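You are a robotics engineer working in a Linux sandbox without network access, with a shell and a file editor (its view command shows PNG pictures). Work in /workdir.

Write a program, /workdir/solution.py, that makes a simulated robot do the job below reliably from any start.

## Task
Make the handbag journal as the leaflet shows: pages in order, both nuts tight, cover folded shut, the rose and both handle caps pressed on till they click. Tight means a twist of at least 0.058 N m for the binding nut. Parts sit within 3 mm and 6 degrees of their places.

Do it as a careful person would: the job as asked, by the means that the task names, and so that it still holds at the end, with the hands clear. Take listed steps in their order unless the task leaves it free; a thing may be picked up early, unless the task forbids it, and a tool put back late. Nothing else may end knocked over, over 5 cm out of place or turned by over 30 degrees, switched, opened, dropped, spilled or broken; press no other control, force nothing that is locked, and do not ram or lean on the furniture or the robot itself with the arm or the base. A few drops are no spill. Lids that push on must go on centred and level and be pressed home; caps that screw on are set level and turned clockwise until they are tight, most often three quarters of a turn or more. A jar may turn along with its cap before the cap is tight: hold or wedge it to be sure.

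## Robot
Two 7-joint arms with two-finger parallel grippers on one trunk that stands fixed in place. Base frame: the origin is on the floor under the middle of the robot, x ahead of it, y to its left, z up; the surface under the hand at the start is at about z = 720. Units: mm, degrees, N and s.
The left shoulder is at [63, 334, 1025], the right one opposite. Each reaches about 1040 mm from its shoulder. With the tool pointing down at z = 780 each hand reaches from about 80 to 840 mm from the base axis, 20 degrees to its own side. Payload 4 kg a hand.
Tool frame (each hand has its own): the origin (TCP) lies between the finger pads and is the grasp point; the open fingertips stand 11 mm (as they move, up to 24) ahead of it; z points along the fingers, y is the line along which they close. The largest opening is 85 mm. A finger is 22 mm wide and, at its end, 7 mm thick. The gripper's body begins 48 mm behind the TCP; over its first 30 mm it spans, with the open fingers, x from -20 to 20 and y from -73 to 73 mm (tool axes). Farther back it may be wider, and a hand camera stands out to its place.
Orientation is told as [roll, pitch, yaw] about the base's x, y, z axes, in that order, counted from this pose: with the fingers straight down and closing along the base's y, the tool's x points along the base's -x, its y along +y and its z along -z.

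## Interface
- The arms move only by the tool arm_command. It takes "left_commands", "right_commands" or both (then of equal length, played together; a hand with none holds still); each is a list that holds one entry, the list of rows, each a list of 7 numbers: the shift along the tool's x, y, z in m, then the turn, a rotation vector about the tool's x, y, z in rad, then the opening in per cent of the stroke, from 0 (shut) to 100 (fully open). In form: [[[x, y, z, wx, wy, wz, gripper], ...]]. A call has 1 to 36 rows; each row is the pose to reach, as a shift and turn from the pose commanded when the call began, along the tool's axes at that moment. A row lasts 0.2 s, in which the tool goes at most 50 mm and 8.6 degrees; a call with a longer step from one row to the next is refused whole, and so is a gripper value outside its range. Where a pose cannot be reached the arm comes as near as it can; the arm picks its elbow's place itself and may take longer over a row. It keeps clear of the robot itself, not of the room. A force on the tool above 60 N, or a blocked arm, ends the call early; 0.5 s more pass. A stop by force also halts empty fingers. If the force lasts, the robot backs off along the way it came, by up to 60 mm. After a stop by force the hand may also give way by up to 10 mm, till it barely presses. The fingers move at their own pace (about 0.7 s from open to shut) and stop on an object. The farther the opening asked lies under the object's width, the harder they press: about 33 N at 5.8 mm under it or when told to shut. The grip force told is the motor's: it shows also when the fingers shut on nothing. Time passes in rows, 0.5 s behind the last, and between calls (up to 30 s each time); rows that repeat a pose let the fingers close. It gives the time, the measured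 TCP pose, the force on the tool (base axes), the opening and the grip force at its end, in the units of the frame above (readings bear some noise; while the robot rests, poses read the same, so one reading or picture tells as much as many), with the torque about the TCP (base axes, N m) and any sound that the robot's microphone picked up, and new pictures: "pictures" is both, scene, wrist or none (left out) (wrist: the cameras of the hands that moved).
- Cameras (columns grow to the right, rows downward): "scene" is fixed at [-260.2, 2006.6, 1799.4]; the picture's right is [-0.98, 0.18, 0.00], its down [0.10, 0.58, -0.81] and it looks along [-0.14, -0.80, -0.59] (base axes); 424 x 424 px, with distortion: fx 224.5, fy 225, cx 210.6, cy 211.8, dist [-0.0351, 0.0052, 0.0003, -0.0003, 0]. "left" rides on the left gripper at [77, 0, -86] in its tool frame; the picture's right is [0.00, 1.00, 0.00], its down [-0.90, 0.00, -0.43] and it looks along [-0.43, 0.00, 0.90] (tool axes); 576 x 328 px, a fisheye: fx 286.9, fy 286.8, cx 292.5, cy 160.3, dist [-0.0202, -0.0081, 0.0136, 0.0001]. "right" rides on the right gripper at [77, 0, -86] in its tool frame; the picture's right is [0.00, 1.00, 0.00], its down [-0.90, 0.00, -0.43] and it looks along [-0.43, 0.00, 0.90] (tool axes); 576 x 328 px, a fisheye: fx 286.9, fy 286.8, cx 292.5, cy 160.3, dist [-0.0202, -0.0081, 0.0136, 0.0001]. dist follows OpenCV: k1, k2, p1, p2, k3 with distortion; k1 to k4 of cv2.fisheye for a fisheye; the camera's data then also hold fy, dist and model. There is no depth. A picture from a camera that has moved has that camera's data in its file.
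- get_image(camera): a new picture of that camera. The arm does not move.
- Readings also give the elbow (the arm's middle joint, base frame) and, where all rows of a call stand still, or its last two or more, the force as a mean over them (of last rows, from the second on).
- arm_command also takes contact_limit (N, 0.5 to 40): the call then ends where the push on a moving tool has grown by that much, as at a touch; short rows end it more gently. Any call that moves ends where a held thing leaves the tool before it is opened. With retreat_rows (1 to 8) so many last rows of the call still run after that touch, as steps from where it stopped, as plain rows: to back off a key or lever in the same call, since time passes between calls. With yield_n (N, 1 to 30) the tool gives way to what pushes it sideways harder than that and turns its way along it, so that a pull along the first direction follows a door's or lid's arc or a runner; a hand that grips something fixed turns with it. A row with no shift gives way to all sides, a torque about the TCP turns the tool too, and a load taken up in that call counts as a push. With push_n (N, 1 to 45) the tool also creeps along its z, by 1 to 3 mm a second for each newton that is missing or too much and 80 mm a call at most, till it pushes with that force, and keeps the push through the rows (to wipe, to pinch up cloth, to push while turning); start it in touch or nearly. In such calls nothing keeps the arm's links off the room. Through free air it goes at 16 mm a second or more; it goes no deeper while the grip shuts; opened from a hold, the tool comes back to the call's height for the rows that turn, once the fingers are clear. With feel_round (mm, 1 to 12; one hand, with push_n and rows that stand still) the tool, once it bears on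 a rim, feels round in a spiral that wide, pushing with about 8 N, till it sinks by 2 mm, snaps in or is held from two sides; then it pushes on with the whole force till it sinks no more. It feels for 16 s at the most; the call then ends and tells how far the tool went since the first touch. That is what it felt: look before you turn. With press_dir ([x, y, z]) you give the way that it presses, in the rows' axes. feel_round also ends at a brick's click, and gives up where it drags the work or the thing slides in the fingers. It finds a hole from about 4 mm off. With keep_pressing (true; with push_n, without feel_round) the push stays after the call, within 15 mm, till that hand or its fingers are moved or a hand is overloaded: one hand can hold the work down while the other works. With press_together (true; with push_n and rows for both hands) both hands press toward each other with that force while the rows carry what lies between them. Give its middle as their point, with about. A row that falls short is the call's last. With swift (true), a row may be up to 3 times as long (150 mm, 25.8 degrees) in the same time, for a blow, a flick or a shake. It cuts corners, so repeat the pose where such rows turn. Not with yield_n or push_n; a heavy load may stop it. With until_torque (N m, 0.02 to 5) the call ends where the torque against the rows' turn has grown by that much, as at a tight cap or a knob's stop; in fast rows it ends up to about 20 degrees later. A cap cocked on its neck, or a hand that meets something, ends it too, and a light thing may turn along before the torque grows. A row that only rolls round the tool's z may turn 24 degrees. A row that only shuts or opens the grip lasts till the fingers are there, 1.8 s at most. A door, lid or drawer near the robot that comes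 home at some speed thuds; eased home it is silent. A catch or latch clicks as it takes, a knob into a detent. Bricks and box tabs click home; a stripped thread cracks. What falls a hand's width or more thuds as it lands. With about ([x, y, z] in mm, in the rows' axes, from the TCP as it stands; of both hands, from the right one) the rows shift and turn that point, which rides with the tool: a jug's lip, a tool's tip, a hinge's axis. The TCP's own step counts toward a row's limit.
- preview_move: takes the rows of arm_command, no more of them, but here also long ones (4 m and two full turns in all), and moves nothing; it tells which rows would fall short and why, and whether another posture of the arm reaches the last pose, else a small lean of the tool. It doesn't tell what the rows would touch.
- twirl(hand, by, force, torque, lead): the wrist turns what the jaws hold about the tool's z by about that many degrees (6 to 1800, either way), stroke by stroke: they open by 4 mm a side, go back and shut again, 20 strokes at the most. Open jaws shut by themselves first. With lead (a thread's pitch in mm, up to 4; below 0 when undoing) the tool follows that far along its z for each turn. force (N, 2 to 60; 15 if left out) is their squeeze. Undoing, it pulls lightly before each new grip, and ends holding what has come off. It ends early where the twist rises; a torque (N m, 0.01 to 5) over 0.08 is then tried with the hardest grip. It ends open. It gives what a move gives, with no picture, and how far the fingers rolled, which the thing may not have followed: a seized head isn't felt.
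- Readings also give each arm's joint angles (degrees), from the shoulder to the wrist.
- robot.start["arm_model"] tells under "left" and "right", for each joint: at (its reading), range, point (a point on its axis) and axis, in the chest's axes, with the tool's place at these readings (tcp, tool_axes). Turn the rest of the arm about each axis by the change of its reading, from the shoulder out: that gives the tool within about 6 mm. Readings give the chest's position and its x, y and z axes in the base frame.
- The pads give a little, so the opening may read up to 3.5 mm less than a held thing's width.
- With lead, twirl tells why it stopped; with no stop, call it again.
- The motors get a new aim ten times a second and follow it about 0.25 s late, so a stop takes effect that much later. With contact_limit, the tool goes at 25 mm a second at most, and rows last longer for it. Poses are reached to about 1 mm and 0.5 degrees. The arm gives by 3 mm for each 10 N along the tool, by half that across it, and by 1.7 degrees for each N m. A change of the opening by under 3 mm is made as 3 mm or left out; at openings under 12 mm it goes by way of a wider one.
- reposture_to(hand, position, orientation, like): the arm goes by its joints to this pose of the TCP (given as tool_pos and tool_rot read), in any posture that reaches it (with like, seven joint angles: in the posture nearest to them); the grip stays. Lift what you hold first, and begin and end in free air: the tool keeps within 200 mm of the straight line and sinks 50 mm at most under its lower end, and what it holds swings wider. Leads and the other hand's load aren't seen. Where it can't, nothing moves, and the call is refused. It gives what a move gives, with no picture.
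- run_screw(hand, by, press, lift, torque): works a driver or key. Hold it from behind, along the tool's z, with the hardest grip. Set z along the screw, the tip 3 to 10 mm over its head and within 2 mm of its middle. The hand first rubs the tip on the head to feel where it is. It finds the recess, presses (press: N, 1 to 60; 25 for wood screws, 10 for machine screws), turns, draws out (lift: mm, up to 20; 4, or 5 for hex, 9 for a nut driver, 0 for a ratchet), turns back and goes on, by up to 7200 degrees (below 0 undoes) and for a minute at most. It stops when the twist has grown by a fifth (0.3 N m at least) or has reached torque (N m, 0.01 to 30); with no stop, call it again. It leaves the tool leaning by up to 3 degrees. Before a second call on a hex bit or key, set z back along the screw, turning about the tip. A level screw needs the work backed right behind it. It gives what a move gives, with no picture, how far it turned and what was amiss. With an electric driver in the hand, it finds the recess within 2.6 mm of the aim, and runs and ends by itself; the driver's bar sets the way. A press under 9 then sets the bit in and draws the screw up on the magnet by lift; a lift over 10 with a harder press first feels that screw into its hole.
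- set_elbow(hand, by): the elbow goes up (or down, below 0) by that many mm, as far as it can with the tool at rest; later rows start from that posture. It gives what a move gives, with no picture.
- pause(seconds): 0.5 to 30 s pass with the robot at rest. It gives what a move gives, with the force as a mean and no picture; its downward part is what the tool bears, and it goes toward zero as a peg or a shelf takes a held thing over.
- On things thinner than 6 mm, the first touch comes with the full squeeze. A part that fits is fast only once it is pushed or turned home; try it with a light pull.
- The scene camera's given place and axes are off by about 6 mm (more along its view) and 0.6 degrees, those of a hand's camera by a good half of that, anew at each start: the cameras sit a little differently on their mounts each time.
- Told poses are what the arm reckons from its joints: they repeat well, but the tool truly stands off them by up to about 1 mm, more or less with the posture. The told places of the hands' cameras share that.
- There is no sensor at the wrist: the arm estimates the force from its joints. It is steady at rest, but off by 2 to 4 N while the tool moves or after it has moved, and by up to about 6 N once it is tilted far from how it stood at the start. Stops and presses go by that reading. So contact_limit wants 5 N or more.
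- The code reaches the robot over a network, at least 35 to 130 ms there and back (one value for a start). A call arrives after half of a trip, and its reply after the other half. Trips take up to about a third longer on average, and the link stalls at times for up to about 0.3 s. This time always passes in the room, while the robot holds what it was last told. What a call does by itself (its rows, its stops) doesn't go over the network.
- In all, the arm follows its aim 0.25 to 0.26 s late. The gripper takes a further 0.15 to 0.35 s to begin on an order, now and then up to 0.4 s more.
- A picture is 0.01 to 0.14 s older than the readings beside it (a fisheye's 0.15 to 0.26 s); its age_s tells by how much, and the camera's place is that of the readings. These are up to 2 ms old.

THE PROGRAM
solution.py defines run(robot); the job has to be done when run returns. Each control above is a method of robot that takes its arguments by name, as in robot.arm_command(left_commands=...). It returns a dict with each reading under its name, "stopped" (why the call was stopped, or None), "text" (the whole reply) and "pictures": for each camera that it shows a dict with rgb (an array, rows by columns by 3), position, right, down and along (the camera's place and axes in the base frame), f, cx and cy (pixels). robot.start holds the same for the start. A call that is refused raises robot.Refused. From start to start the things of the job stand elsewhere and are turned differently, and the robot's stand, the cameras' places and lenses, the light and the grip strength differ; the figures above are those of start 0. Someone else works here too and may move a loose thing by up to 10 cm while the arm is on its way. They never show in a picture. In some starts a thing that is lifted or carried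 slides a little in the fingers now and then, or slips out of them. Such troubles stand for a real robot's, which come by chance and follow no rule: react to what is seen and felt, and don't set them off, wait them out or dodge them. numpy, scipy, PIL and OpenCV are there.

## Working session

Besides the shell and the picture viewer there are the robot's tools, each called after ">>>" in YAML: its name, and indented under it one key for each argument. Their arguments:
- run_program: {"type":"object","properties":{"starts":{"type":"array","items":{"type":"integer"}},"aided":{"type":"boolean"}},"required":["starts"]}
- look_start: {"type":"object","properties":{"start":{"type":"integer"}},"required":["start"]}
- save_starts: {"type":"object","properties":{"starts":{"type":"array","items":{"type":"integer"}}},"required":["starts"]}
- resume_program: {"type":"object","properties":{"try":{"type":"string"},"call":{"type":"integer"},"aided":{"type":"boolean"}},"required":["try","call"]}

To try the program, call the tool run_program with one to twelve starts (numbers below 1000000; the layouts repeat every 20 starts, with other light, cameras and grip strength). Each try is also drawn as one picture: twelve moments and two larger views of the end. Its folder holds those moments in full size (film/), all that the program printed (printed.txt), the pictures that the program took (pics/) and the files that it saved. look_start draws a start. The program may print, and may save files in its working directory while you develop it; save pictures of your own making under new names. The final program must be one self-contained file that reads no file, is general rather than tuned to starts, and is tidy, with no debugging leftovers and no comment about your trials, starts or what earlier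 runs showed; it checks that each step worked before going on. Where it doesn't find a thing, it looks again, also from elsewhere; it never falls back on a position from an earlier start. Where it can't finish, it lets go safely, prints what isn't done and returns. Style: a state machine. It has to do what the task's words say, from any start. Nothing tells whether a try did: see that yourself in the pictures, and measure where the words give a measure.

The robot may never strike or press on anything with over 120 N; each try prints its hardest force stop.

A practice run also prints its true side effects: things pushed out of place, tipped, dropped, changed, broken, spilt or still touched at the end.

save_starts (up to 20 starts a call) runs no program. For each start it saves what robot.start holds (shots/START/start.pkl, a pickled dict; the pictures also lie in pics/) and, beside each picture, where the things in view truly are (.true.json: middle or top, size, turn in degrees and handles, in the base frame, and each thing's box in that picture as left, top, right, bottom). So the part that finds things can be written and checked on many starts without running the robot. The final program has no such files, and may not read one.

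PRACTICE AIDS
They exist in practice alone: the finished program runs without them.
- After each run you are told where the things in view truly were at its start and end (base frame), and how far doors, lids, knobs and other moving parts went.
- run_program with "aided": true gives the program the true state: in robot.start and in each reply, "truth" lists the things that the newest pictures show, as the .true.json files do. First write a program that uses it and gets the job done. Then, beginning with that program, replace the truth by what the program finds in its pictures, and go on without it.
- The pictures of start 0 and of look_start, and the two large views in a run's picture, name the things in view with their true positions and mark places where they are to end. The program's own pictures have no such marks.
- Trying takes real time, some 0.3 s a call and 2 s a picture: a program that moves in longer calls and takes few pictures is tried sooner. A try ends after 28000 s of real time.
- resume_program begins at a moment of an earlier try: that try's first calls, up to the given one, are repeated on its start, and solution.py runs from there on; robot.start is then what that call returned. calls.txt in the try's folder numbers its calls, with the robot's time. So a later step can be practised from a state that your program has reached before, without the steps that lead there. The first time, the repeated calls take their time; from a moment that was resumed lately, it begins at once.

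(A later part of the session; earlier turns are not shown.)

>>> run_program:
  starts: [236,238,226,228,229,232,237,239,240,243,251,256]

```text
start 236: the program ran to its end; ended at 1095 s after 485 calls; force stops 0; side effects: none; picture: runs/037_start236/film.png
truly, at the start (base frame, mm): journal cover middle [601.0, 44.0, 753.0], turned -88.0 degrees; board page middle [435.0, 60.0, 735.0], turned -88.0 degrees; board page middle [442.0, -125.0, 735.0], turned -88.0 degrees; board page middle [429.0, 245.0, 735.0], turned -88.0 degrees; board page middle [439.0, -33.0, 735.0], turned -88.0 degrees; board page middle [432.0, 152.0, 735.0], turned -88.0 degrees; bead handle middle [672.0, -263.0, 733.0], turned 130.0 degrees; binding nut middle [350.0, 351.0, 727.0], turned 85.0 degrees; binding nut middle [591.0, 284.0, 730.0], turned -130.0 degrees; rose button middle [414.0, 415.0, 732.0], turned -163.0 degrees; handle cap middle [516.0, -88.0, 732.0], turned -79.0 degrees; handle cap middle [384.0, -270.0, 732.0], turned 47.0 degrees; journal cover flap middle [605.0, -63.0, 735.0], turned to -0.0 degrees (shut 90.0, open 0.0); journal cover front panel middle [597.0, 167.0, 735.0], turned to -0.0 degrees (shut 90.0, open 0.0); journal cover top strip middle [603.0, -21.0, 735.0], turned to -0.0 degrees (shut 90.0, open 0.0); handle rest middle [591.0, -251.0, 730.0], turned -88.0 degrees
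truly, at the end (base frame, mm): journal cover middle [608.0, 44.0, 752.0], turned -87.0 degrees; bead handle middle [613.0, -37.0, 739.0], turned -87.0 degrees; rose button middle [609.0, 22.0, 769.0], turned -70.0 degrees; handle cap middle [677.0, 14.0, 747.0], turned -34.0 degrees; handle rest middle [592.0, -251.0, 730.0], turned -88.0 degrees
truly, parts that move: journal cover flap turns from 90 (shut) to 0 (open) degrees: -0 at the start, -0.1 to 99.1 on the way, 93.1 at the end; journal cover front panel turns from 90 (shut) to 0 (open) degrees: -0 at the start, -0.1 to 97.9 on the way, 88.4 at the end; journal cover top strip turns from 90 (shut) to 0 (open) degrees: -0 at the start, -0.1 to 93.4 on the way, 86.3 at the end; journal cover spine turns from 90 (shut) to 0 (open) degrees: 0 at the start, 0 to 100.9 on the way, 91.2 at the end
SURVEY@0 SEAT_COVE@2 CALIBRATE@3 SEAT_COVE@32 CALIBRATE@33 STACK_PAG@33 STACK_PAG@51 STACK_PAG@68 STACK_PAG@85 STACK_PAG@102 STACK_PAG@119 SET_NUTS@119 SET_NUTS@144 SET_NUTS@200 TIGHTEN_N@200 TIGHTEN_N@254 TIGHTEN_N@303 MAKE_ROOM@303 FOLD_FRON@316 FOLD_FLAP@348 PRESS_ROS@367 LAY_HANDL@393 LAY_HANDL@410 PRESS_CAP@412 PRESS_CAP@445 PRESS_CAP@474 CHECK@474 The journal is finished.
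end 485 1094.5 real 2399

start 238: the program ran to its end; ended at 1334 s after 604 calls; force stops 0; side effects: none; picture: runs/037_start238/film.png
truly, at the start (base frame, mm): journal cover middle [635.0, 137.0, 753.0], turned 108.0 degrees; board page middle [480.0, 30.0, 735.0], turned -90.0 degrees; board page middle [480.0, -155.0, 735.0], turned -90.0 degrees; board page middle [480.0, 215.0, 735.0], turned -90.0 degrees; board page middle [480.0, -62.0, 735.0], turned -90.0 degrees; board page middle [480.0, 123.0, 735.0], turned -90.0 degrees; bead handle middle [667.0, -219.0, 735.0], turned 136.0 degrees; binding nut middle [611.0, 369.0, 730.0], turned 34.0 degrees; binding nut middle [695.0, 314.0, 730.0], turned -58.0 degrees; rose button middle [515.0, 373.0, 732.0], turned -137.0 degrees; handle cap middle [540.0, -217.0, 732.0], turned 176.0 degrees; handle cap middle [513.0, -370.0, 726.0], turned -175.0 degrees; page rest middle [480.0, 26.0, 730.0], turned -90.0 degrees; journal cover flap middle [602.0, 239.0, 734.0], turned to -0.0 degrees (shut 90.0, open 0.0); project board middle [575.0, 30.0, 723.0], turned -90.0 degrees; journal cover top strip middle [615.0, 199.0, 735.0], turned to -0.1 degrees (shut 90.0, open 0.0)
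truly, at the end (base frame, mm): journal cover middle [653.0, 3.0, 752.0], turned -87.0 degrees; bead handle middle [658.0, -80.0, 739.0], turned -87.0 degrees; rose button middle [654.0, -19.0, 769.0], turned -54.0 degrees; handle cap middle [722.0, -27.0, 747.0], turned -112.0 degrees; handle rest middle [626.0, -286.0, 730.0], turned -90.0 degrees
truly, parts that move: journal cover flap turns from 90 (shut) to 0 (open) degrees: -0 at the start, -0.1 to 99.1 on the way, 93.1 at the end; journal cover top strip turns from 90 (shut) to 0 (open) degrees: -0.1 at the start, -0.1 to 86.7 on the way, 86.3 at the end; journal cover spine turns from 90 (shut) to 0 (open) degrees: -0.1 at the start, -0.1 to 96.6 on the way, 90.2 at the end; journal cover front panel turns from 90 (shut) to 0 (open) degrees: -0 at the start, -0.1 to 98.4 on the way, 89.5 at the end
SURVEY@0 SEAT_COVE@3 SEAT_COVE@21 CALIBRATE@22 SEAT_COVE@51 CALIBRATE@52 STACK_PAG@52 STACK_PAG@73 STACK_PAG@90 STACK_PAG@107 STACK_PAG@124 STACK_PAG@141 SET_NUTS@141 SET_NUTS@166 SET_NUTS@189 TIGHTEN_N@189 TIGHTEN_N@244 TIGHTEN_N@294 MAKE_ROOM@294 MAKE_ROOM@335 FOLD_FRON@345 FOLD_FLAP@380 PRESS_ROS@399 LAY_HANDL@437 LAY_HANDL@454 PRESS_CAP@456 PRESS_CAP@490 PRESS_CAP@593 CHECK@593 The journal is finished.
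end 604 1333.8 real 2671

start 226: the program ran to its end; ended at 1008 s after 477 calls; force stops 0; side effects: none; picture: runs/037_start226/film.png
truly, at the start (base frame, mm): journal cover middle [512.0, 49.0, 753.0], turned -90.0 degrees; board page middle [347.0, 70.0, 735.0], turned -90.0 degrees; board page middle [347.0, -115.0, 735.0], turned -90.0 degrees; board page middle [347.0, 255.0, 735.0], turned -90.0 degrees; board page middle [347.0, -22.0, 735.0], turned -90.0 degrees; board page middle [347.0, 163.0, 735.0], turned -90.0 degrees; bead handle middle [492.0, -233.0, 738.0], turned -90.0 degrees; binding nut middle [339.0, 335.0, 730.0], turned 73.0 degrees; binding nut middle [590.0, 316.0, 730.0], turned -96.0 degrees; rose button middle [308.0, 392.0, 732.0], turned 0.0 degrees; handle cap middle [264.0, -363.0, 726.0], turned -38.0 degrees; handle cap middle [294.0, -292.0, 732.0], turned 83.0 degrees; journal cover flap middle [512.0, -58.0, 735.0], turned to -0.0 degrees (shut 90.0, open 0.0); handle rest middle [492.0, -246.0, 730.0], turned -90.0 degrees; journal cover top strip middle [512.0, -16.0, 735.0], turned to -0.0 degrees (shut 90.0, open 0.0); handbag journal leaflet middle [749.0, -25.0, 853.0], turned -89.0 degrees
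truly, at the end (base frame, mm): journal cover middle [515.0, 52.0, 752.0], turned -89.0 degrees; bead handle middle [517.0, -30.0, 739.0], turned -89.0 degrees; rose button middle [515.0, 30.0, 769.0], turned 76.0 degrees; handle rest middle [493.0, -246.0, 730.0], turned -90.0 degrees
truly, parts that move: journal cover flap turns from 90 (shut) to 0 (open) degrees: -0 at the start, -0.1 to 99.1 on the way, 93.1 at the end; journal cover top strip turns from 90 (shut) to 0 (open) degrees: -0 at the start, -0.2 to 93.8 on the way, 86.3 at the end; journal cover front panel turns from 90 (shut) to 0 (open) degrees: -0 at the start, -0 to 96.9 on the way, 87.8 at the end; journal cover spine turns from 90 (shut) to 0 (open) degrees: 0 at the start, 0 to 99.7 on the way, 91.9 at the end
SURVEY@0 SEAT_COVE@2 CALIBRATE@3 SEAT_COVE@32 CALIBRATE@33 STACK_PAG@33 STACK_PAG@57 STACK_PAG@74 STACK_PAG@91 STACK_PAG@108 STACK_PAG@125 SET_NUTS@125 SET_NUTS@150 SET_NUTS@175 TIGHTEN_N@175 TIGHTEN_N@230 TIGHTEN_N@280 MAKE_ROOM@280 FOLD_FRON@300 FOLD_FLAP@334 PRESS_ROS@354 LAY_HANDL@379 LAY_HANDL@396 PRESS_CAP@398 PRESS_CAP@422 PRESS_CAP@466 CHECK@466 The journal is finished.
end 477 1007.7 real 2209

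start 228: the program ran to its end; ended at 1003 s after 465 calls; force stops 0; side effects: none; picture: runs/037_start228/film.png
truly, at the start (base frame, mm): journal cover middle [546.0, -7.0, 753.0], turned -91.0 degrees; board page middle [381.0, 16.0, 735.0], turned -91.0 degrees; board page middle [379.0, -169.0, 735.0], turned -91.0 degrees; board page middle [384.0, 201.0, 735.0], turned -91.0 degrees; board page middle [380.0, -76.0, 735.0], turned -91.0 degrees; board page middle [382.0, 109.0, 735.0], turned -91.0 degrees; bead handle middle [584.0, -339.0, 734.0], turned 88.0 degrees; binding nut middle [464.0, 348.0, 730.0], turned 134.0 degrees; binding nut middle [576.0, 340.0, 730.0], turned 16.0 degrees; rose button middle [509.0, 351.0, 732.0], turned 39.0 degrees; handle cap middle [374.0, -295.0, 732.0], turned 97.0 degrees; handle cap middle [391.0, -348.0, 732.0], turned 165.0 degrees; journal cover front panel middle [548.0, 116.0, 735.0], turned to -0.0 degrees (shut 90.0, open 0.0); journal cover spine middle [547.0, 57.0, 735.0], turned to 0.0 degrees (shut 90.0, open 0.0); project board middle [476.0, 15.0, 723.0], turned -91.0 degrees; pressing block middle [546.0, 9.0, 730.0], turned -91.0 degrees
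truly, at the end (base frame, mm): journal cover middle [554.0, -7.0, 752.0], turned -93.0 degrees; bead handle middle [551.0, -89.0, 739.0], turned -93.0 degrees; rose button middle [553.0, -29.0, 769.0], turned 112.0 degrees; handle rest middle [523.0, -302.0, 730.0], turned -91.0 degrees
truly, parts that move: journal cover front panel turns from 90 (shut) to 0 (open) degrees: -0 at the start, -0.1 to 98.5 on the way, 90.6 at the end; journal cover spine turns from 90 (shut) to 0 (open) degrees: 0 at the start, 0 to 97.1 on the way, 89.1 at the end; journal cover top strip turns from 90 (shut) to 0 (open) degrees: -0 at the start, -0.1 to 100.7 on the way, 86.3 at the end; journal cover flap turns from 90 (shut) to 0 (open) degrees: -0 at the start, -0.1 to 99 on the way, 93.1 at the end
SURVEY@0 SEAT_COVE@8 CALIBRATE@9 SEAT_COVE@38 CALIBRATE@39 STACK_PAG@39 STACK_PAG@57 STACK_PAG@74 STACK_PAG@91 STACK_PAG@108 STACK_PAG@125 SET_NUTS@125 SET_NUTS@150 SET_NUTS@173 TIGHTEN_N@173 TIGHTEN_N@227 TIGHTEN_N@276 MAKE_ROOM@276 FOLD_FRON@289 FOLD_FLAP@322 PRESS_ROS@341 LAY_HANDL@367 LAY_HANDL@384 PRESS_CAP@386 PRESS_CAP@421 PRESS_CAP@454 CHECK@454 The journal is finished.
end 465 1003.2 real 2371

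start 229: the program ran to its end; ended at 1090 s after 491 calls; force stops 0; side effects: none; picture: runs/037_start229/film.png
truly, at the start (base frame, mm): journal cover middle [604.0, 58.0, 753.0], turned -90.0 degrees; board page middle [439.0, 80.0, 735.0], turned -90.0 degrees; board page middle [438.0, -105.0, 735.0], turned -90.0 degrees; board page middle [441.0, 265.0, 735.0], turned -90.0 degrees; board page middle [439.0, -12.0, 735.0], turned -90.0 degrees; board page middle [440.0, 173.0, 735.0], turned -90.0 degrees; bead handle middle [654.0, -300.0, 729.0], turned 153.0 degrees; binding nut middle [382.0, 380.0, 730.0], turned 115.0 degrees; binding nut middle [657.0, 404.0, 730.0], turned -100.0 degrees; rose button middle [567.0, 434.0, 732.0], turned -138.0 degrees; handle cap middle [350.0, -234.0, 726.0], turned 125.0 degrees; handle cap middle [481.0, -292.0, 732.0], turned -50.0 degrees; journal cover front panel middle [605.0, 181.0, 735.0], turned to -0.0 degrees (shut 90.0, open 0.0); handle rest middle [582.0, -237.0, 730.0], turned -90.0 degrees; journal cover flap middle [603.0, -49.0, 735.0], turned to -0.0 degrees (shut 90.0, open 0.0); journal cover top strip middle [604.0, -7.0, 735.0], turned to -0.0 degrees (shut 90.0, open 0.0)
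truly, at the end (base frame, mm): journal cover middle [617.0, 60.0, 752.0], turned -88.0 degrees; rose button middle [618.0, 38.0, 769.0], turned -91.0 degrees; handle rest middle [583.0, -237.0, 730.0], turned -90.0 degrees
truly, parts that move: journal cover front panel turns from 90 (shut) to 0 (open) degrees: -0 at the start, -0.1 to 97.3 on the way, 88.3 at the end; journal cover flap turns from 90 (shut) to 0 (open) degrees: -0 at the start, -0.1 to 99.2 on the way, 93.1 at the end; journal cover top strip turns from 90 (shut) to 0 (open) degrees: -0 at the start, -0.4 to 97.8 on the way, 86.3 at the end; journal cover spine turns from 90 (shut) to 0 (open) degrees: 0 at the start, 0 to 98.5 on the way, 91.3 at the end
SURVEY@0 SEAT_COVE@2 CALIBRATE@3 SEAT_COVE@32 CALIBRATE@33 STACK_PAG@33 STACK_PAG@54 STACK_PAG@71 STACK_PAG@88 STACK_PAG@105 STACK_PAG@122 SET_NUTS@122 SET_NUTS@146 SET_NUTS@172 TIGHTEN_N@172 TIGHTEN_N@227 TIGHTEN_N@277 MAKE_ROOM@277 FOLD_FRON@290 FOLD_FLAP@324 PRESS_ROS@343 LAY_HANDL@381 LAY_HANDL@398 PRESS_CAP@400 PRESS_CAP@437 PRESS_CAP@480 CHECK@480 The journal is finished.
end 491 1089.5 real 2445

start 232: the program ran to its end; ended at 409 s after 149 calls; force stops 0; side effects: none; picture: runs/037_start232/film.png
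truly, at the start (base frame, mm): journal cover middle [549.0, 59.0, 753.0], turned -90.0 degrees; board page middle [384.0, 80.0, 735.0], turned -90.0 degrees; board page middle [384.0, -105.0, 735.0], turned -90.0 degrees; board page middle [384.0, 265.0, 735.0], turned -90.0 degrees; board page middle [384.0, -13.0, 735.0], turned -90.0 degrees; board page middle [384.0, 172.0, 735.0], turned -90.0 degrees; bead handle middle [558.0, -201.0, 736.0], turned -133.0 degrees; binding nut middle [486.0, 293.0, 730.0], turned 105.0 degrees; binding nut middle [537.0, 264.0, 730.0], turned -71.0 degrees; rose button middle [355.0, 370.0, 732.0], turned -109.0 degrees; handle cap middle [364.0, -304.0, 732.0], turned -136.0 degrees; handle cap middle [434.0, -154.0, 732.0], turned 49.0 degrees; journal cover front panel middle [549.0, 182.0, 735.0], turned to -0.0 degrees (shut 90.0, open 0.0); journal cover flap middle [549.0, -48.0, 735.0], turned to -0.0 degrees (shut 90.0, open 0.0); handle rest middle [529.0, -236.0, 730.0], turned -90.0 degrees; journal cover spine middle [549.0, 123.0, 735.0], turned to 0.0 degrees (shut 90.0, open 0.0)
truly, at the end (base frame, mm): journal cover middle [549.0, 59.0, 753.0], turned -90.0 degrees; board page middle [549.0, 81.0, 740.0], turned -91.0 degrees; board page middle [544.0, 72.0, 750.0], turned -104.0 degrees; board page middle [555.0, 70.0, 753.0], turned 61.0 degrees; board page middle [384.0, 172.0, 735.0], turned -90.0 degrees; bead handle middle [558.0, -201.0, 736.0], turned -133.0 degrees; binding nut middle [486.0, 293.0, 730.0], turned 105.0 degrees; binding nut middle [537.0, 264.0, 730.0], turned -71.0 degrees; handle cap middle [364.0, -304.0, 732.0], turned -136.0 degrees; handle cap middle [434.0, -154.0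, 732.0], turned 49.0 degrees; journal cover spine middle [549.0, 123.0, 735.0], turned to 0.0 degrees (shut 90.0, open 0.0); pressing block middle [549.0, 75.0, 730.0], turned -90.0 degrees; journal cover front panel middle [549.0, 182.0, 735.0], turned to -0.0 degrees (shut 90.0, open 0.0); project board middle [479.0, 80.0, 723.0], turned -90.0 degrees; journal cover top strip middle [548.0, -6.0, 735.0], turned to 0.0 degrees (shut 90.0, open 0.0); page rest middle [384.0, 76.0, 730.0], turned -90.0 degrees
truly, parts that move: journal cover front panel turns from 90 (shut) to 0 (open) degrees: -0 at the start, -0 to -0 on the way, -0 at the end; journal cover flap turns from 90 (shut) to 0 (open) degrees: -0 at the start, -0 to -0 on the way, -0 at the end; journal cover spine turns from 90 (shut) to 0 (open) degrees: 0 at the start, 0 to 0.1 on the way, 0 at the end; journal cover top strip turns from 90 (shut) to 0 (open) degrees: -0 at the start, -0 to -0 on the way, 0 at the end
SURVEY@0 SEAT_COVE@2 CALIBRATE@3 SEAT_COVE@32 CALIBRATE@33 STACK_PAG@33 STACK_PAG@54 STACK_PAG@71 Trouble while stacking the pages: the left arm stopped: stopped in row 4 (left hand): the held thing left the tool; the commanded pose is now the measured one
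STACK_PAG@83 Trouble while stacking the pages: the green page was not found
STACK_PAG@92 STACK_PAG@94 Trouble while stacking the pages: the left arm stopped: stopped in row 3 (left hand): the held thing left the tool; the commanded pose is now the measured one
STACK_PAG@107 Trouble while stacking the pages: the left arm stopped: stopped in row 5 (left hand): the held thing left the tool; the commanded pose is now the measured one
STACK_PAG@117 Trouble while stacking the pages: the cream page was not found
STACK_PAG@126 Trouble while stacking the pages: the cream page does not lie on the stack
STACK_PAG@133 Trouble while stacking the pages: the cream page was not found
STACK_PAG@142 Trouble while stacking the pages: the cream page does not lie on the stack
end 149 408.1 real 480
QUIT

start 237: the program ran to its end; ended at 1088 s after 493 calls; force stops 0; side effects: none; picture: runs/037_start237/film.png
truly, at the start (base frame, mm): journal cover middle [607.0, 16.0, 753.0], turned -90.0 degrees; board page middle [442.0, 38.0, 735.0], turned -90.0 degrees; board page middle [441.0, -147.0, 735.0], turned -90.0 degrees; board page middle [444.0, 223.0, 735.0], turned -90.0 degrees; board page middle [442.0, -54.0, 735.0], turned -90.0 degrees; board page middle [443.0, 131.0, 735.0], turned -90.0 degrees; bead handle middle [600.0, -264.0, 735.0], turned 6.0 degrees; binding nut middle [478.0, 346.0, 730.0], turned -75.0 degrees; binding nut middle [659.0, 263.0, 730.0], turned 100.0 degrees; rose button middle [418.0, 380.0, 732.0], turned 102.0 degrees; handle cap middle [378.0, -227.0, 732.0], turned 143.0 degrees; handle cap middle [443.0, -230.0, 732.0], turned -173.0 degrees; journal cover flap middle [606.0, -91.0, 735.0], turned to -0.0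 degrees (shut 90.0, open 0.0); journal cover top strip middle [607.0, -49.0, 735.0], turned to -0.0 degrees (shut 90.0, open 0.0); handle rest middle [585.0, -278.0, 730.0], turned -90.0 degrees; project board middle [537.0, 38.0, 723.0], turned -90.0 degrees
truly, at the end (base frame, mm): journal cover middle [619.0, 21.0, 752.0], turned -89.0 degrees; bead handle middle [620.0, -61.0, 739.0], turned -89.0 degrees; rose button middle [619.0, -1.0, 769.0], turned 161.0 degrees; handle cap middle [552.0, -14.0, 747.0], turned -6.0 degrees; handle rest middle [586.0, -278.0, 730.0], turned -90.0 degrees
truly, parts that move: journal cover flap turns from 90 (shut) to 0 (open) degrees: -0 at the start, -0.1 to 99.1 on the way, 93.1 at the end; journal cover top strip turns from 90 (shut) to 0 (open) degrees: -0 at the start, -0.1 to 96.4 on the way, 86.2 at the end; journal cover front panel turns from 90 (shut) to 0 (open) degrees: -0 at the start, -0.2 to 97 on the way, 91.5 at the end; journal cover spine turns from 90 (shut) to 0 (open) degrees: 0 at the start, 0 to 96.8 on the way, 88.2 at the end
SURVEY@0 SEAT_COVE@2 CALIBRATE@3 SEAT_COVE@32 CALIBRATE@33 STACK_PAG@33 STACK_PAG@51 STACK_PAG@68 STACK_PAG@85 STACK_PAG@102 STACK_PAG@119 SET_NUTS@119 SET_NUTS@143 SET_NUTS@168 TIGHTEN_N@168 TIGHTEN_N@223 TIGHTEN_N@273 MAKE_ROOM@273 MAKE_ROOM@297 FOLD_FRON@307 FOLD_FLAP@342 PRESS_ROS@361 LAY_HANDL@388 LAY_HANDL@405 PRESS_CAP@407 PRESS_CAP@442 PRESS_CAP@482 CHECK@482 The journal is finished.
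end 493 1088.2 real 2557

start 239: the program ran to its end; ended at 1047 s after 486 calls; force stops 0; side effects: none; picture: runs/037_start239/film.png
truly, at the start (base frame, mm): journal cover middle [596.0, 47.0, 753.0], turned -91.0 degrees; board page middle [431.0, 70.0, 735.0], turned -91.0 degrees; board page middle [429.0, -115.0, 735.0], turned -91.0 degrees; board page middle [433.0, 255.0, 735.0], turned -91.0 degrees; board page middle [430.0, -23.0, 735.0], turned -91.0 degrees; board page middle [432.0, 162.0, 735.0], turned -91.0 degrees; bead handle middle [630.0, -251.0, 735.0], turned -161.0 degrees; binding nut middle [554.0, 371.0, 730.0], turned 5.0 degrees; binding nut middle [631.0, 258.0, 730.0], turned 72.0 degrees; rose button middle [468.0, 433.0, 732.0], turned 99.0 degrees; handle cap middle [416.0, -250.0, 732.0], turned -107.0 degrees; handle cap middle [378.0, -271.0, 732.0], turned 74.0 degrees; journal cover flap middle [595.0, -60.0, 735.0], turned to -0.0 degrees (shut 90.0, open 0.0); journal cover top strip middle [595.0, -18.0, 735.0], turned to -0.0 degrees (shut 90.0, open 0.0); handle rest middle [573.0, -248.0, 730.0], turned -91.0 degrees; pressing block middle [596.0, 64.0, 730.0], turned -91.0 degrees
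truly, at the end (base frame, mm): journal cover middle [606.0, 49.0, 752.0], turned -89.0 degrees; bead handle middle [608.0, -33.0, 739.0], turned -89.0 degrees; rose button middle [607.0, 27.0, 769.0], turned 115.0 degrees; handle rest middle [575.0, -248.0, 730.0], turned -91.0 degrees
truly, parts that move: journal cover flap turns from 90 (shut) to 0 (open) degrees: -0 at the start, -0.1 to 99.1 on the way, 93.1 at the end; journal cover top strip turns from 90 (shut) to 0 (open) degrees: -0 at the start, -0.1 to 99.3 on the way, 86.2 at the end; journal cover front panel turns from 90 (shut) to 0 (open) degrees: -0 at the start, -0.1 to 98.2 on the way, 89.5 at the end; journal cover spine turns from 90 (shut) to 0 (open) degrees: 0 at the start, 0 to 96.6 on the way, 90.2 at the end
SURVEY@0 SEAT_COVE@2 CALIBRATE@3 SEAT_COVE@32 CALIBRATE@33 STACK_PAG@33 STACK_PAG@51 STACK_PAG@68 STACK_PAG@85 STACK_PAG@102 STACK_PAG@119 SET_NUTS@119 SET_NUTS@145 SET_NUTS@168 TIGHTEN_N@168 TIGHTEN_N@223 TIGHTEN_N@273 MAKE_ROOM@273 FOLD_FRON@285 FOLD_FLAP@319 PRESS_ROS@339 LAY_HANDL@376 Trouble while laying the handle on its pins: the right arm stopped: stopped in row 4 (right hand): the held thing left the tool; the commanded pose is now the measured one
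LAY_HANDL@388 LAY_HANDL@404 PRESS_CAP@406 PRESS_CAP@439 PRESS_CAP@475 CHECK@475 The journal is finished.
end 486 1047.2 real 2488

start 240: the program ran to its end; ended at 1057 s after 486 calls; force stops 0; side effects: none; picture: runs/037_start240/film.png
truly, at the start (base frame, mm): journal cover middle [594.0, 155.0, 753.0], turned 91.0 degrees; board page middle [430.0, 54.0, 735.0], turned -88.0 degrees; board page middle [438.0, -130.0, 735.0], turned -88.0 degrees; board page middle [423.0, 239.0, 735.0], turned -88.0 degrees; board page middle [434.0, -38.0, 735.0], turned -88.0 degrees; board page middle [427.0, 147.0, 735.0], turned -88.0 degrees; bead handle middle [603.0, -210.0, 735.0], turned -134.0 degrees; binding nut middle [355.0, 300.0, 730.0], turned 81.0 degrees; binding nut middle [587.0, 418.0, 730.0], turned 59.0 degrees; rose button middle [547.0, 356.0, 732.0], turned 138.0 degrees; handle cap middle [439.0, -237.0, 732.0], turned 16.0 degrees; handle cap middle [382.0, -252.0, 732.0], turned 133.0 degrees; journal cover flap middle [591.0, 262.0, 734.0], turned to -0.0 degrees (shut 90.0, open 0.0); journal cover top strip middle [592.0, 220.0, 735.0], turned to -0.1 degrees (shut 90.0, open 0.0); page rest middle [431.0, 50.0, 730.0], turned -88.0 degrees; handle rest middle [588.0, -256.0, 730.0], turned -88.0 degrees
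truly, at the end (base frame, mm): journal cover middle [607.0, 48.0, 752.0], turned -86.0 degrees; rose button middle [608.0, 26.0, 769.0], turned -143.0 degrees; handle rest middle [588.0, -256.0, 730.0], turned -88.0 degrees
truly, parts that move: journal cover flap turns from 90 (shut) to 0 (open) degrees: -0 at the start, -0.1 to 99 on the way, 93.1 at the end; journal cover top strip turns from 90 (shut) to 0 (open) degrees: -0.1 at the start, -0.2 to 93.9 on the way, 86.2 at the end; journal cover spine turns from 90 (shut) to 0 (open) degrees: -0 at the start, -0 to 97.8 on the way, 89 at the end; journal cover front panel turns from 90 (shut) to 0 (open) degrees: -0 at the start, -0 to 98.5 on the way, 90.7 at the end
SURVEY@0 SEAT_COVE@3 SEAT_COVE@21 CALIBRATE@23 SEAT_COVE@52 CALIBRATE@53 STACK_PAG@53 STACK_PAG@71 STACK_PAG@88 STACK_PAG@105 STACK_PAG@122 STACK_PAG@139 SET_NUTS@139 SET_NUTS@163 SET_NUTS@188 TIGHTEN_N@188 TIGHTEN_N@243 TIGHTEN_N@293 MAKE_ROOM@293 MAKE_ROOM@318 FOLD_FRON@328 FOLD_FLAP@362 PRESS_ROS@381 LAY_HANDL@407 LAY_HANDL@424 PRESS_CAP@426 PRESS_CAP@449 PRESS_CAP@475 CHECK@475 The journal is finished.
end 486 1057.1 real 2388

start 243: the program ran to its end; ended at 992 s after 463 calls; force stops 0; side effects: none; picture: runs/037_start243/film.png
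truly, at the start (base frame, mm): journal cover middle [494.0, 73.0, 753.0], turned 93.0 degrees; board page middle [337.0, 118.0, 735.0], turned -90.0 degrees; board page middle [336.0, -67.0, 735.0], turned -90.0 degrees; board page middle [338.0, 303.0, 735.0], turned -90.0 degrees; board page middle [337.0, 25.0, 735.0], turned -90.0 degrees; board page middle [337.0, 210.0, 735.0], turned -90.0 degrees; bead handle middle [546.0, -192.0, 734.0], turned 120.0 degrees; binding nut middle [351.0, 355.0, 730.0], turned -61.0 degrees; binding nut middle [565.0, 413.0, 730.0], turned -40.0 degrees; rose button middle [396.0, 466.0, 732.0], turned 75.0 degrees; handle cap middle [344.0, -192.0, 732.0], turned -135.0 degrees; handle cap middle [289.0, -219.0, 732.0], turned -174.0 degrees; journal cover front panel middle [500.0, -50.0, 734.0], turned to -0.1 degrees (shut 90.0, open 0.0); journal cover spine middle [497.0, 9.0, 735.0], turned to -0.0 degrees (shut 90.0, open 0.0); handle rest middle [481.0, -199.0, 730.0], turned -90.0 degrees; pressing block middle [502.0, 113.0, 730.0], turned -90.0 degrees
truly, at the end (base frame, mm): journal cover middle [505.0, 104.0, 752.0], turned -88.0 degrees; rose button middle [506.0, 82.0, 769.0], turned 122.0 degrees; handle rest middle [481.0, -198.0, 730.0], turned -90.0 degrees; journal cover spine middle [503.0, 154.0, 747.0], turned to 92.4 degrees (shut 90.0, open 0.0); project board middle [433.0, 118.0, 723.0], turned -90.0 degrees; page rest middle [338.0, 114.0, 730.0], turned -90.0 degrees; journal cover front panel middle [505.0, 107.0, 761.0], turned to 87.3 degrees (shut 90.0, open 0.0)
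truly, parts that move: journal cover front panel turns from 90 (shut) to 0 (open) degrees: -0.1 at the start, -0.2 to 92.7 on the way, 87.3 at the end; journal cover spine turns from 90 (shut) to 0 (open) degrees: -0 at the start, -0 to 97.8 on the way, 92.4 at the end; journal cover flap turns from 90 (shut) to 0 (open) degrees: 0 at the start, -0.1 to 99.2 on the way, 93.1 at the end; journal cover top strip turns from 90 (shut) to 0 (open) degrees: 0 at the start, -0.1 to 93.4 on the way, 86.2 at the end
SURVEY@0 SEAT_COVE@3 SEAT_COVE@21 CALIBRATE@23 SEAT_COVE@52 CALIBRATE@53 STACK_PAG@53 STACK_PAG@71 STACK_PAG@88 STACK_PAG@105 STACK_PAG@122 STACK_PAG@139 SET_NUTS@139 SET_NUTS@163 SET_NUTS@188 TIGHTEN_N@188 TIGHTEN_N@243 TIGHTEN_N@293 MAKE_ROOM@293 FOLD_FRON@305 FOLD_FLAP@340 PRESS_ROS@359 LAY_HANDL@385 LAY_HANDL@403 PRESS_CAP@405 PRESS_CAP@429 PRESS_CAP@452 CHECK@452 The journal is finished.
end 463 992.4 real 2347

start 251: the program ran to its end; ended at 1242 s after 564 calls; force stops 0; side effects: hj cap1 on the floor; picture: runs/037_start251/film.png
truly, at the start (base frame, mm): journal cover middle [552.0, 64.0, 749.0], turned 71.0 degrees; board page middle [386.0, -105.0, 735.0], turned -88.0 degrees; board page middle [392.0, -290.0, 735.0], turned -88.0 degrees; board page middle [381.0, 80.0, 735.0], turned -88.0 degrees; board page middle [389.0, -197.0, 735.0], turned -88.0 degrees; board page middle [384.0, -12.0, 735.0], turned -88.0 degrees; bead handle middle [545.0, -259.0, 736.0], turned 145.0 degrees; binding nut middle [478.0, 222.0, 730.0], turned 143.0 degrees; binding nut middle [592.0, 230.0, 730.0], turned -149.0 degrees; rose button middle [377.0, 251.0, 732.0], turned 136.0 degrees; handle cap middle [357.0, -437.0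, 732.0], turned -165.0 degrees; handle cap middle [314.0, -392.0, 726.0], turned -94.0 degrees; pressing block middle [551.0, -105.0, 730.0], turned -88.0 degrees; journal cover front panel middle [511.0, -53.0, 738.0], turned to -0.5 degrees (shut 90.0, open 0.0); project board middle [481.0, -102.0, 723.0], turned -88.0 degrees; page rest middle [386.0, -109.0, 730.0], turned -88.0 degrees
truly, at the end (base frame, mm): journal cover middle [558.0, -124.0, 752.0], turned -87.0 degrees; bead handle middle [562.0, -207.0, 739.0], turned -87.0 degrees; rose button middle [559.0, -146.0, 769.0], turned -132.0 degrees; handle cap middle [628.0, -155.0, 747.0], turned -37.0 degrees; journal cover spine middle [556.0, -73.0, 747.0], turned to 89.3 degrees (shut 90.0, open 0.0); journal cover front panel middle [558.0, -119.0, 761.0], turned to 90.3 degrees (shut 90.0, open 0.0); pressing block middle [556.0, -107.0, 730.0], turned -88.0 degrees; project board middle [482.0, -103.0, 723.0], turned -88.0 degrees; journal cover flap middle [559.0, -149.0, 763.0], turned to 93.1 degrees (shut 90.0, open 0.0); page rest middle [387.0, -109.0, 730.0], turned -88.0 degrees; journal cover top strip middle [561.0, -176.0, 748.0], turned to 86.2 degrees (shut 90.0, open 0.0); handbag journal leaflet middle [804.0, -131.0, 853.0], turned -90.0 degrees
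truly, parts that move: journal cover front panel turns from 90 (shut) to 0 (open) degrees: -0.5 at the start, -0.5 to 98.5 on the way, 90.3 at the end; journal cover flap turns from 90 (shut) to 0 (open) degrees: 1.3 at the start, -0.1 to 99 on the way, 93.1 at the end; journal cover top strip turns from 90 (shut) to 0 (open) degrees: 2.8 at the start, -0.1 to 93.8 on the way, 86.2 at the end; journal cover spine turns from 90 (shut) to 0 (open) degrees: 0 at the start, 0 to 98.1 on the way, 89.3 at the end
SURVEY@0 SEAT_COVE@3 SEAT_COVE@19 SEAT_COVE@39 CALIBRATE@40 SEAT_COVE@69 CALIBRATE@70 STACK_PAG@70 STACK_PAG@88 STACK_PAG@105 STACK_PAG@122 STACK_PAG@139 STACK_PAG@156 SET_NUTS@156 SET_NUTS@180 Trouble while setting the nuts on their posts: the nut has slid in the fingers
SET_NUTS@204 SET_NUTS@227 TIGHTEN_N@227 TIGHTEN_N@282 TIGHTEN_N@332 MAKE_ROOM@332 FOLD_FRON@345 FOLD_FLAP@379 PRESS_ROS@398 LAY_HANDL@424 LAY_HANDL@441 PRESS_CAP@443 PRESS_CAP@466 Trouble while pressing the caps on: the right arm stopped: stopped in row 12 (right hand): the held thing left the tool; the commanded pose is now the measured one
PRESS_CAP@496 Trouble while pressing the caps on: no loose cap was found
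PRESS_CAP@516 Trouble while pressing the caps on: no loose cap was found
PRESS_CAP@527 Trouble while pressing the caps on: no loose cap was found
PRESS_CAP@534 Trouble while pressing the caps on: no loose cap was found
PRESS_CAP@541 Trouble while pressing the caps on: no loose cap was found
PRESS_CAP@548 Trouble while pressing the caps on: no loose cap was found
PRESS_CAP@555 Trouble while pressing the caps on: no loose cap was found
end 564 1242.0 real 2460
QUIT

start 256: the program ran to its end; ended at 1102 s after 482 calls; force stops 0; side effects: none; picture: runs/037_start256/film.png
truly, at the start (base frame, mm): journal cover middle [601.0, 44.0, 753.0], turned -88.0 degrees; board page middle [435.0, 60.0, 735.0], turned -88.0 degrees; board page middle [442.0, -125.0, 735.0], turned -88.0 degrees; board page middle [429.0, 245.0, 735.0], turned -88.0 degrees; board page middle [439.0, -33.0, 735.0], turned -88.0 degrees; board page middle [432.0, 152.0, 735.0], turned -88.0 degrees; bead handle middle [672.0, -263.0, 733.0], turned 130.0 degrees; binding nut middle [350.0, 351.0, 727.0], turned 85.0 degrees; binding nut middle [591.0, 284.0, 730.0], turned -130.0 degrees; rose button middle [413.0, 415.0, 732.0], turned -163.0 degrees; handle cap middle [516.0, -87.0, 732.0], turned -79.0 degrees; handle cap middle [385.0, -270.0, 732.0], turned 47.0 degrees; journal cover front panel middle [597.0, 168.0, 735.0], turned to -0.0 degrees (shut 90.0, open 0.0); page rest middle [436.0, 56.0, 730.0], turned -88.0 degrees; journal cover flap middle [605.0, -62.0, 735.0], turned to -0.0 degrees (shut 90.0, open 0.0); journal cover top strip middle [603.0, -20.0, 735.0], turned to -0.0 degrees (shut 90.0, open 0.0)
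truly, at the end (base frame, mm): journal cover middle [608.0, 44.0, 752.0], turned -87.0 degrees; bead handle middle [613.0, -38.0, 739.0], turned -87.0 degrees; rose button middle [609.0, 22.0, 769.0], turned -69.0 degrees; handle cap middle [677.0, 14.0, 747.0], turned -16.0 degrees; handle rest middle [592.0, -251.0, 730.0], turned -88.0 degrees
truly, parts that move: journal cover front panel turns from 90 (shut) to 0 (open) degrees: -0 at the start, -0.1 to 98.6 on the way, 89.8 at the end; journal cover flap turns from 90 (shut) to 0 (open) degrees: -0 at the start, -0.1 to 99 on the way, 93.1 at the end; journal cover top strip turns from 90 (shut) to 0 (open) degrees: -0 at the start, -0.1 to 93.9 on the way, 86.3 at the end; journal cover spine turns from 90 (shut) to 0 (open) degrees: 0 at the start, 0 to 98.7 on the way, 89.8 at the end
SURVEY@0 SEAT_COVE@2 CALIBRATE@3 SEAT_COVE@32 CALIBRATE@33 STACK_PAG@33 STACK_PAG@51 STACK_PAG@68 STACK_PAG@85 STACK_PAG@102 STACK_PAG@119 SET_NUTS@119 SET_NUTS@144 SET_NUTS@200 TIGHTEN_N@200 TIGHTEN_N@255 TIGHTEN_N@305 MAKE_ROOM@305 FOLD_FRON@317 FOLD_FLAP@351 PRESS_ROS@371 LAY_HANDL@398 LAY_HANDL@415 PRESS_CAP@417 PRESS_CAP@441 PRESS_CAP@471 CHECK@471 The journal is finished.
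end 482 1102.1 real 2431
```

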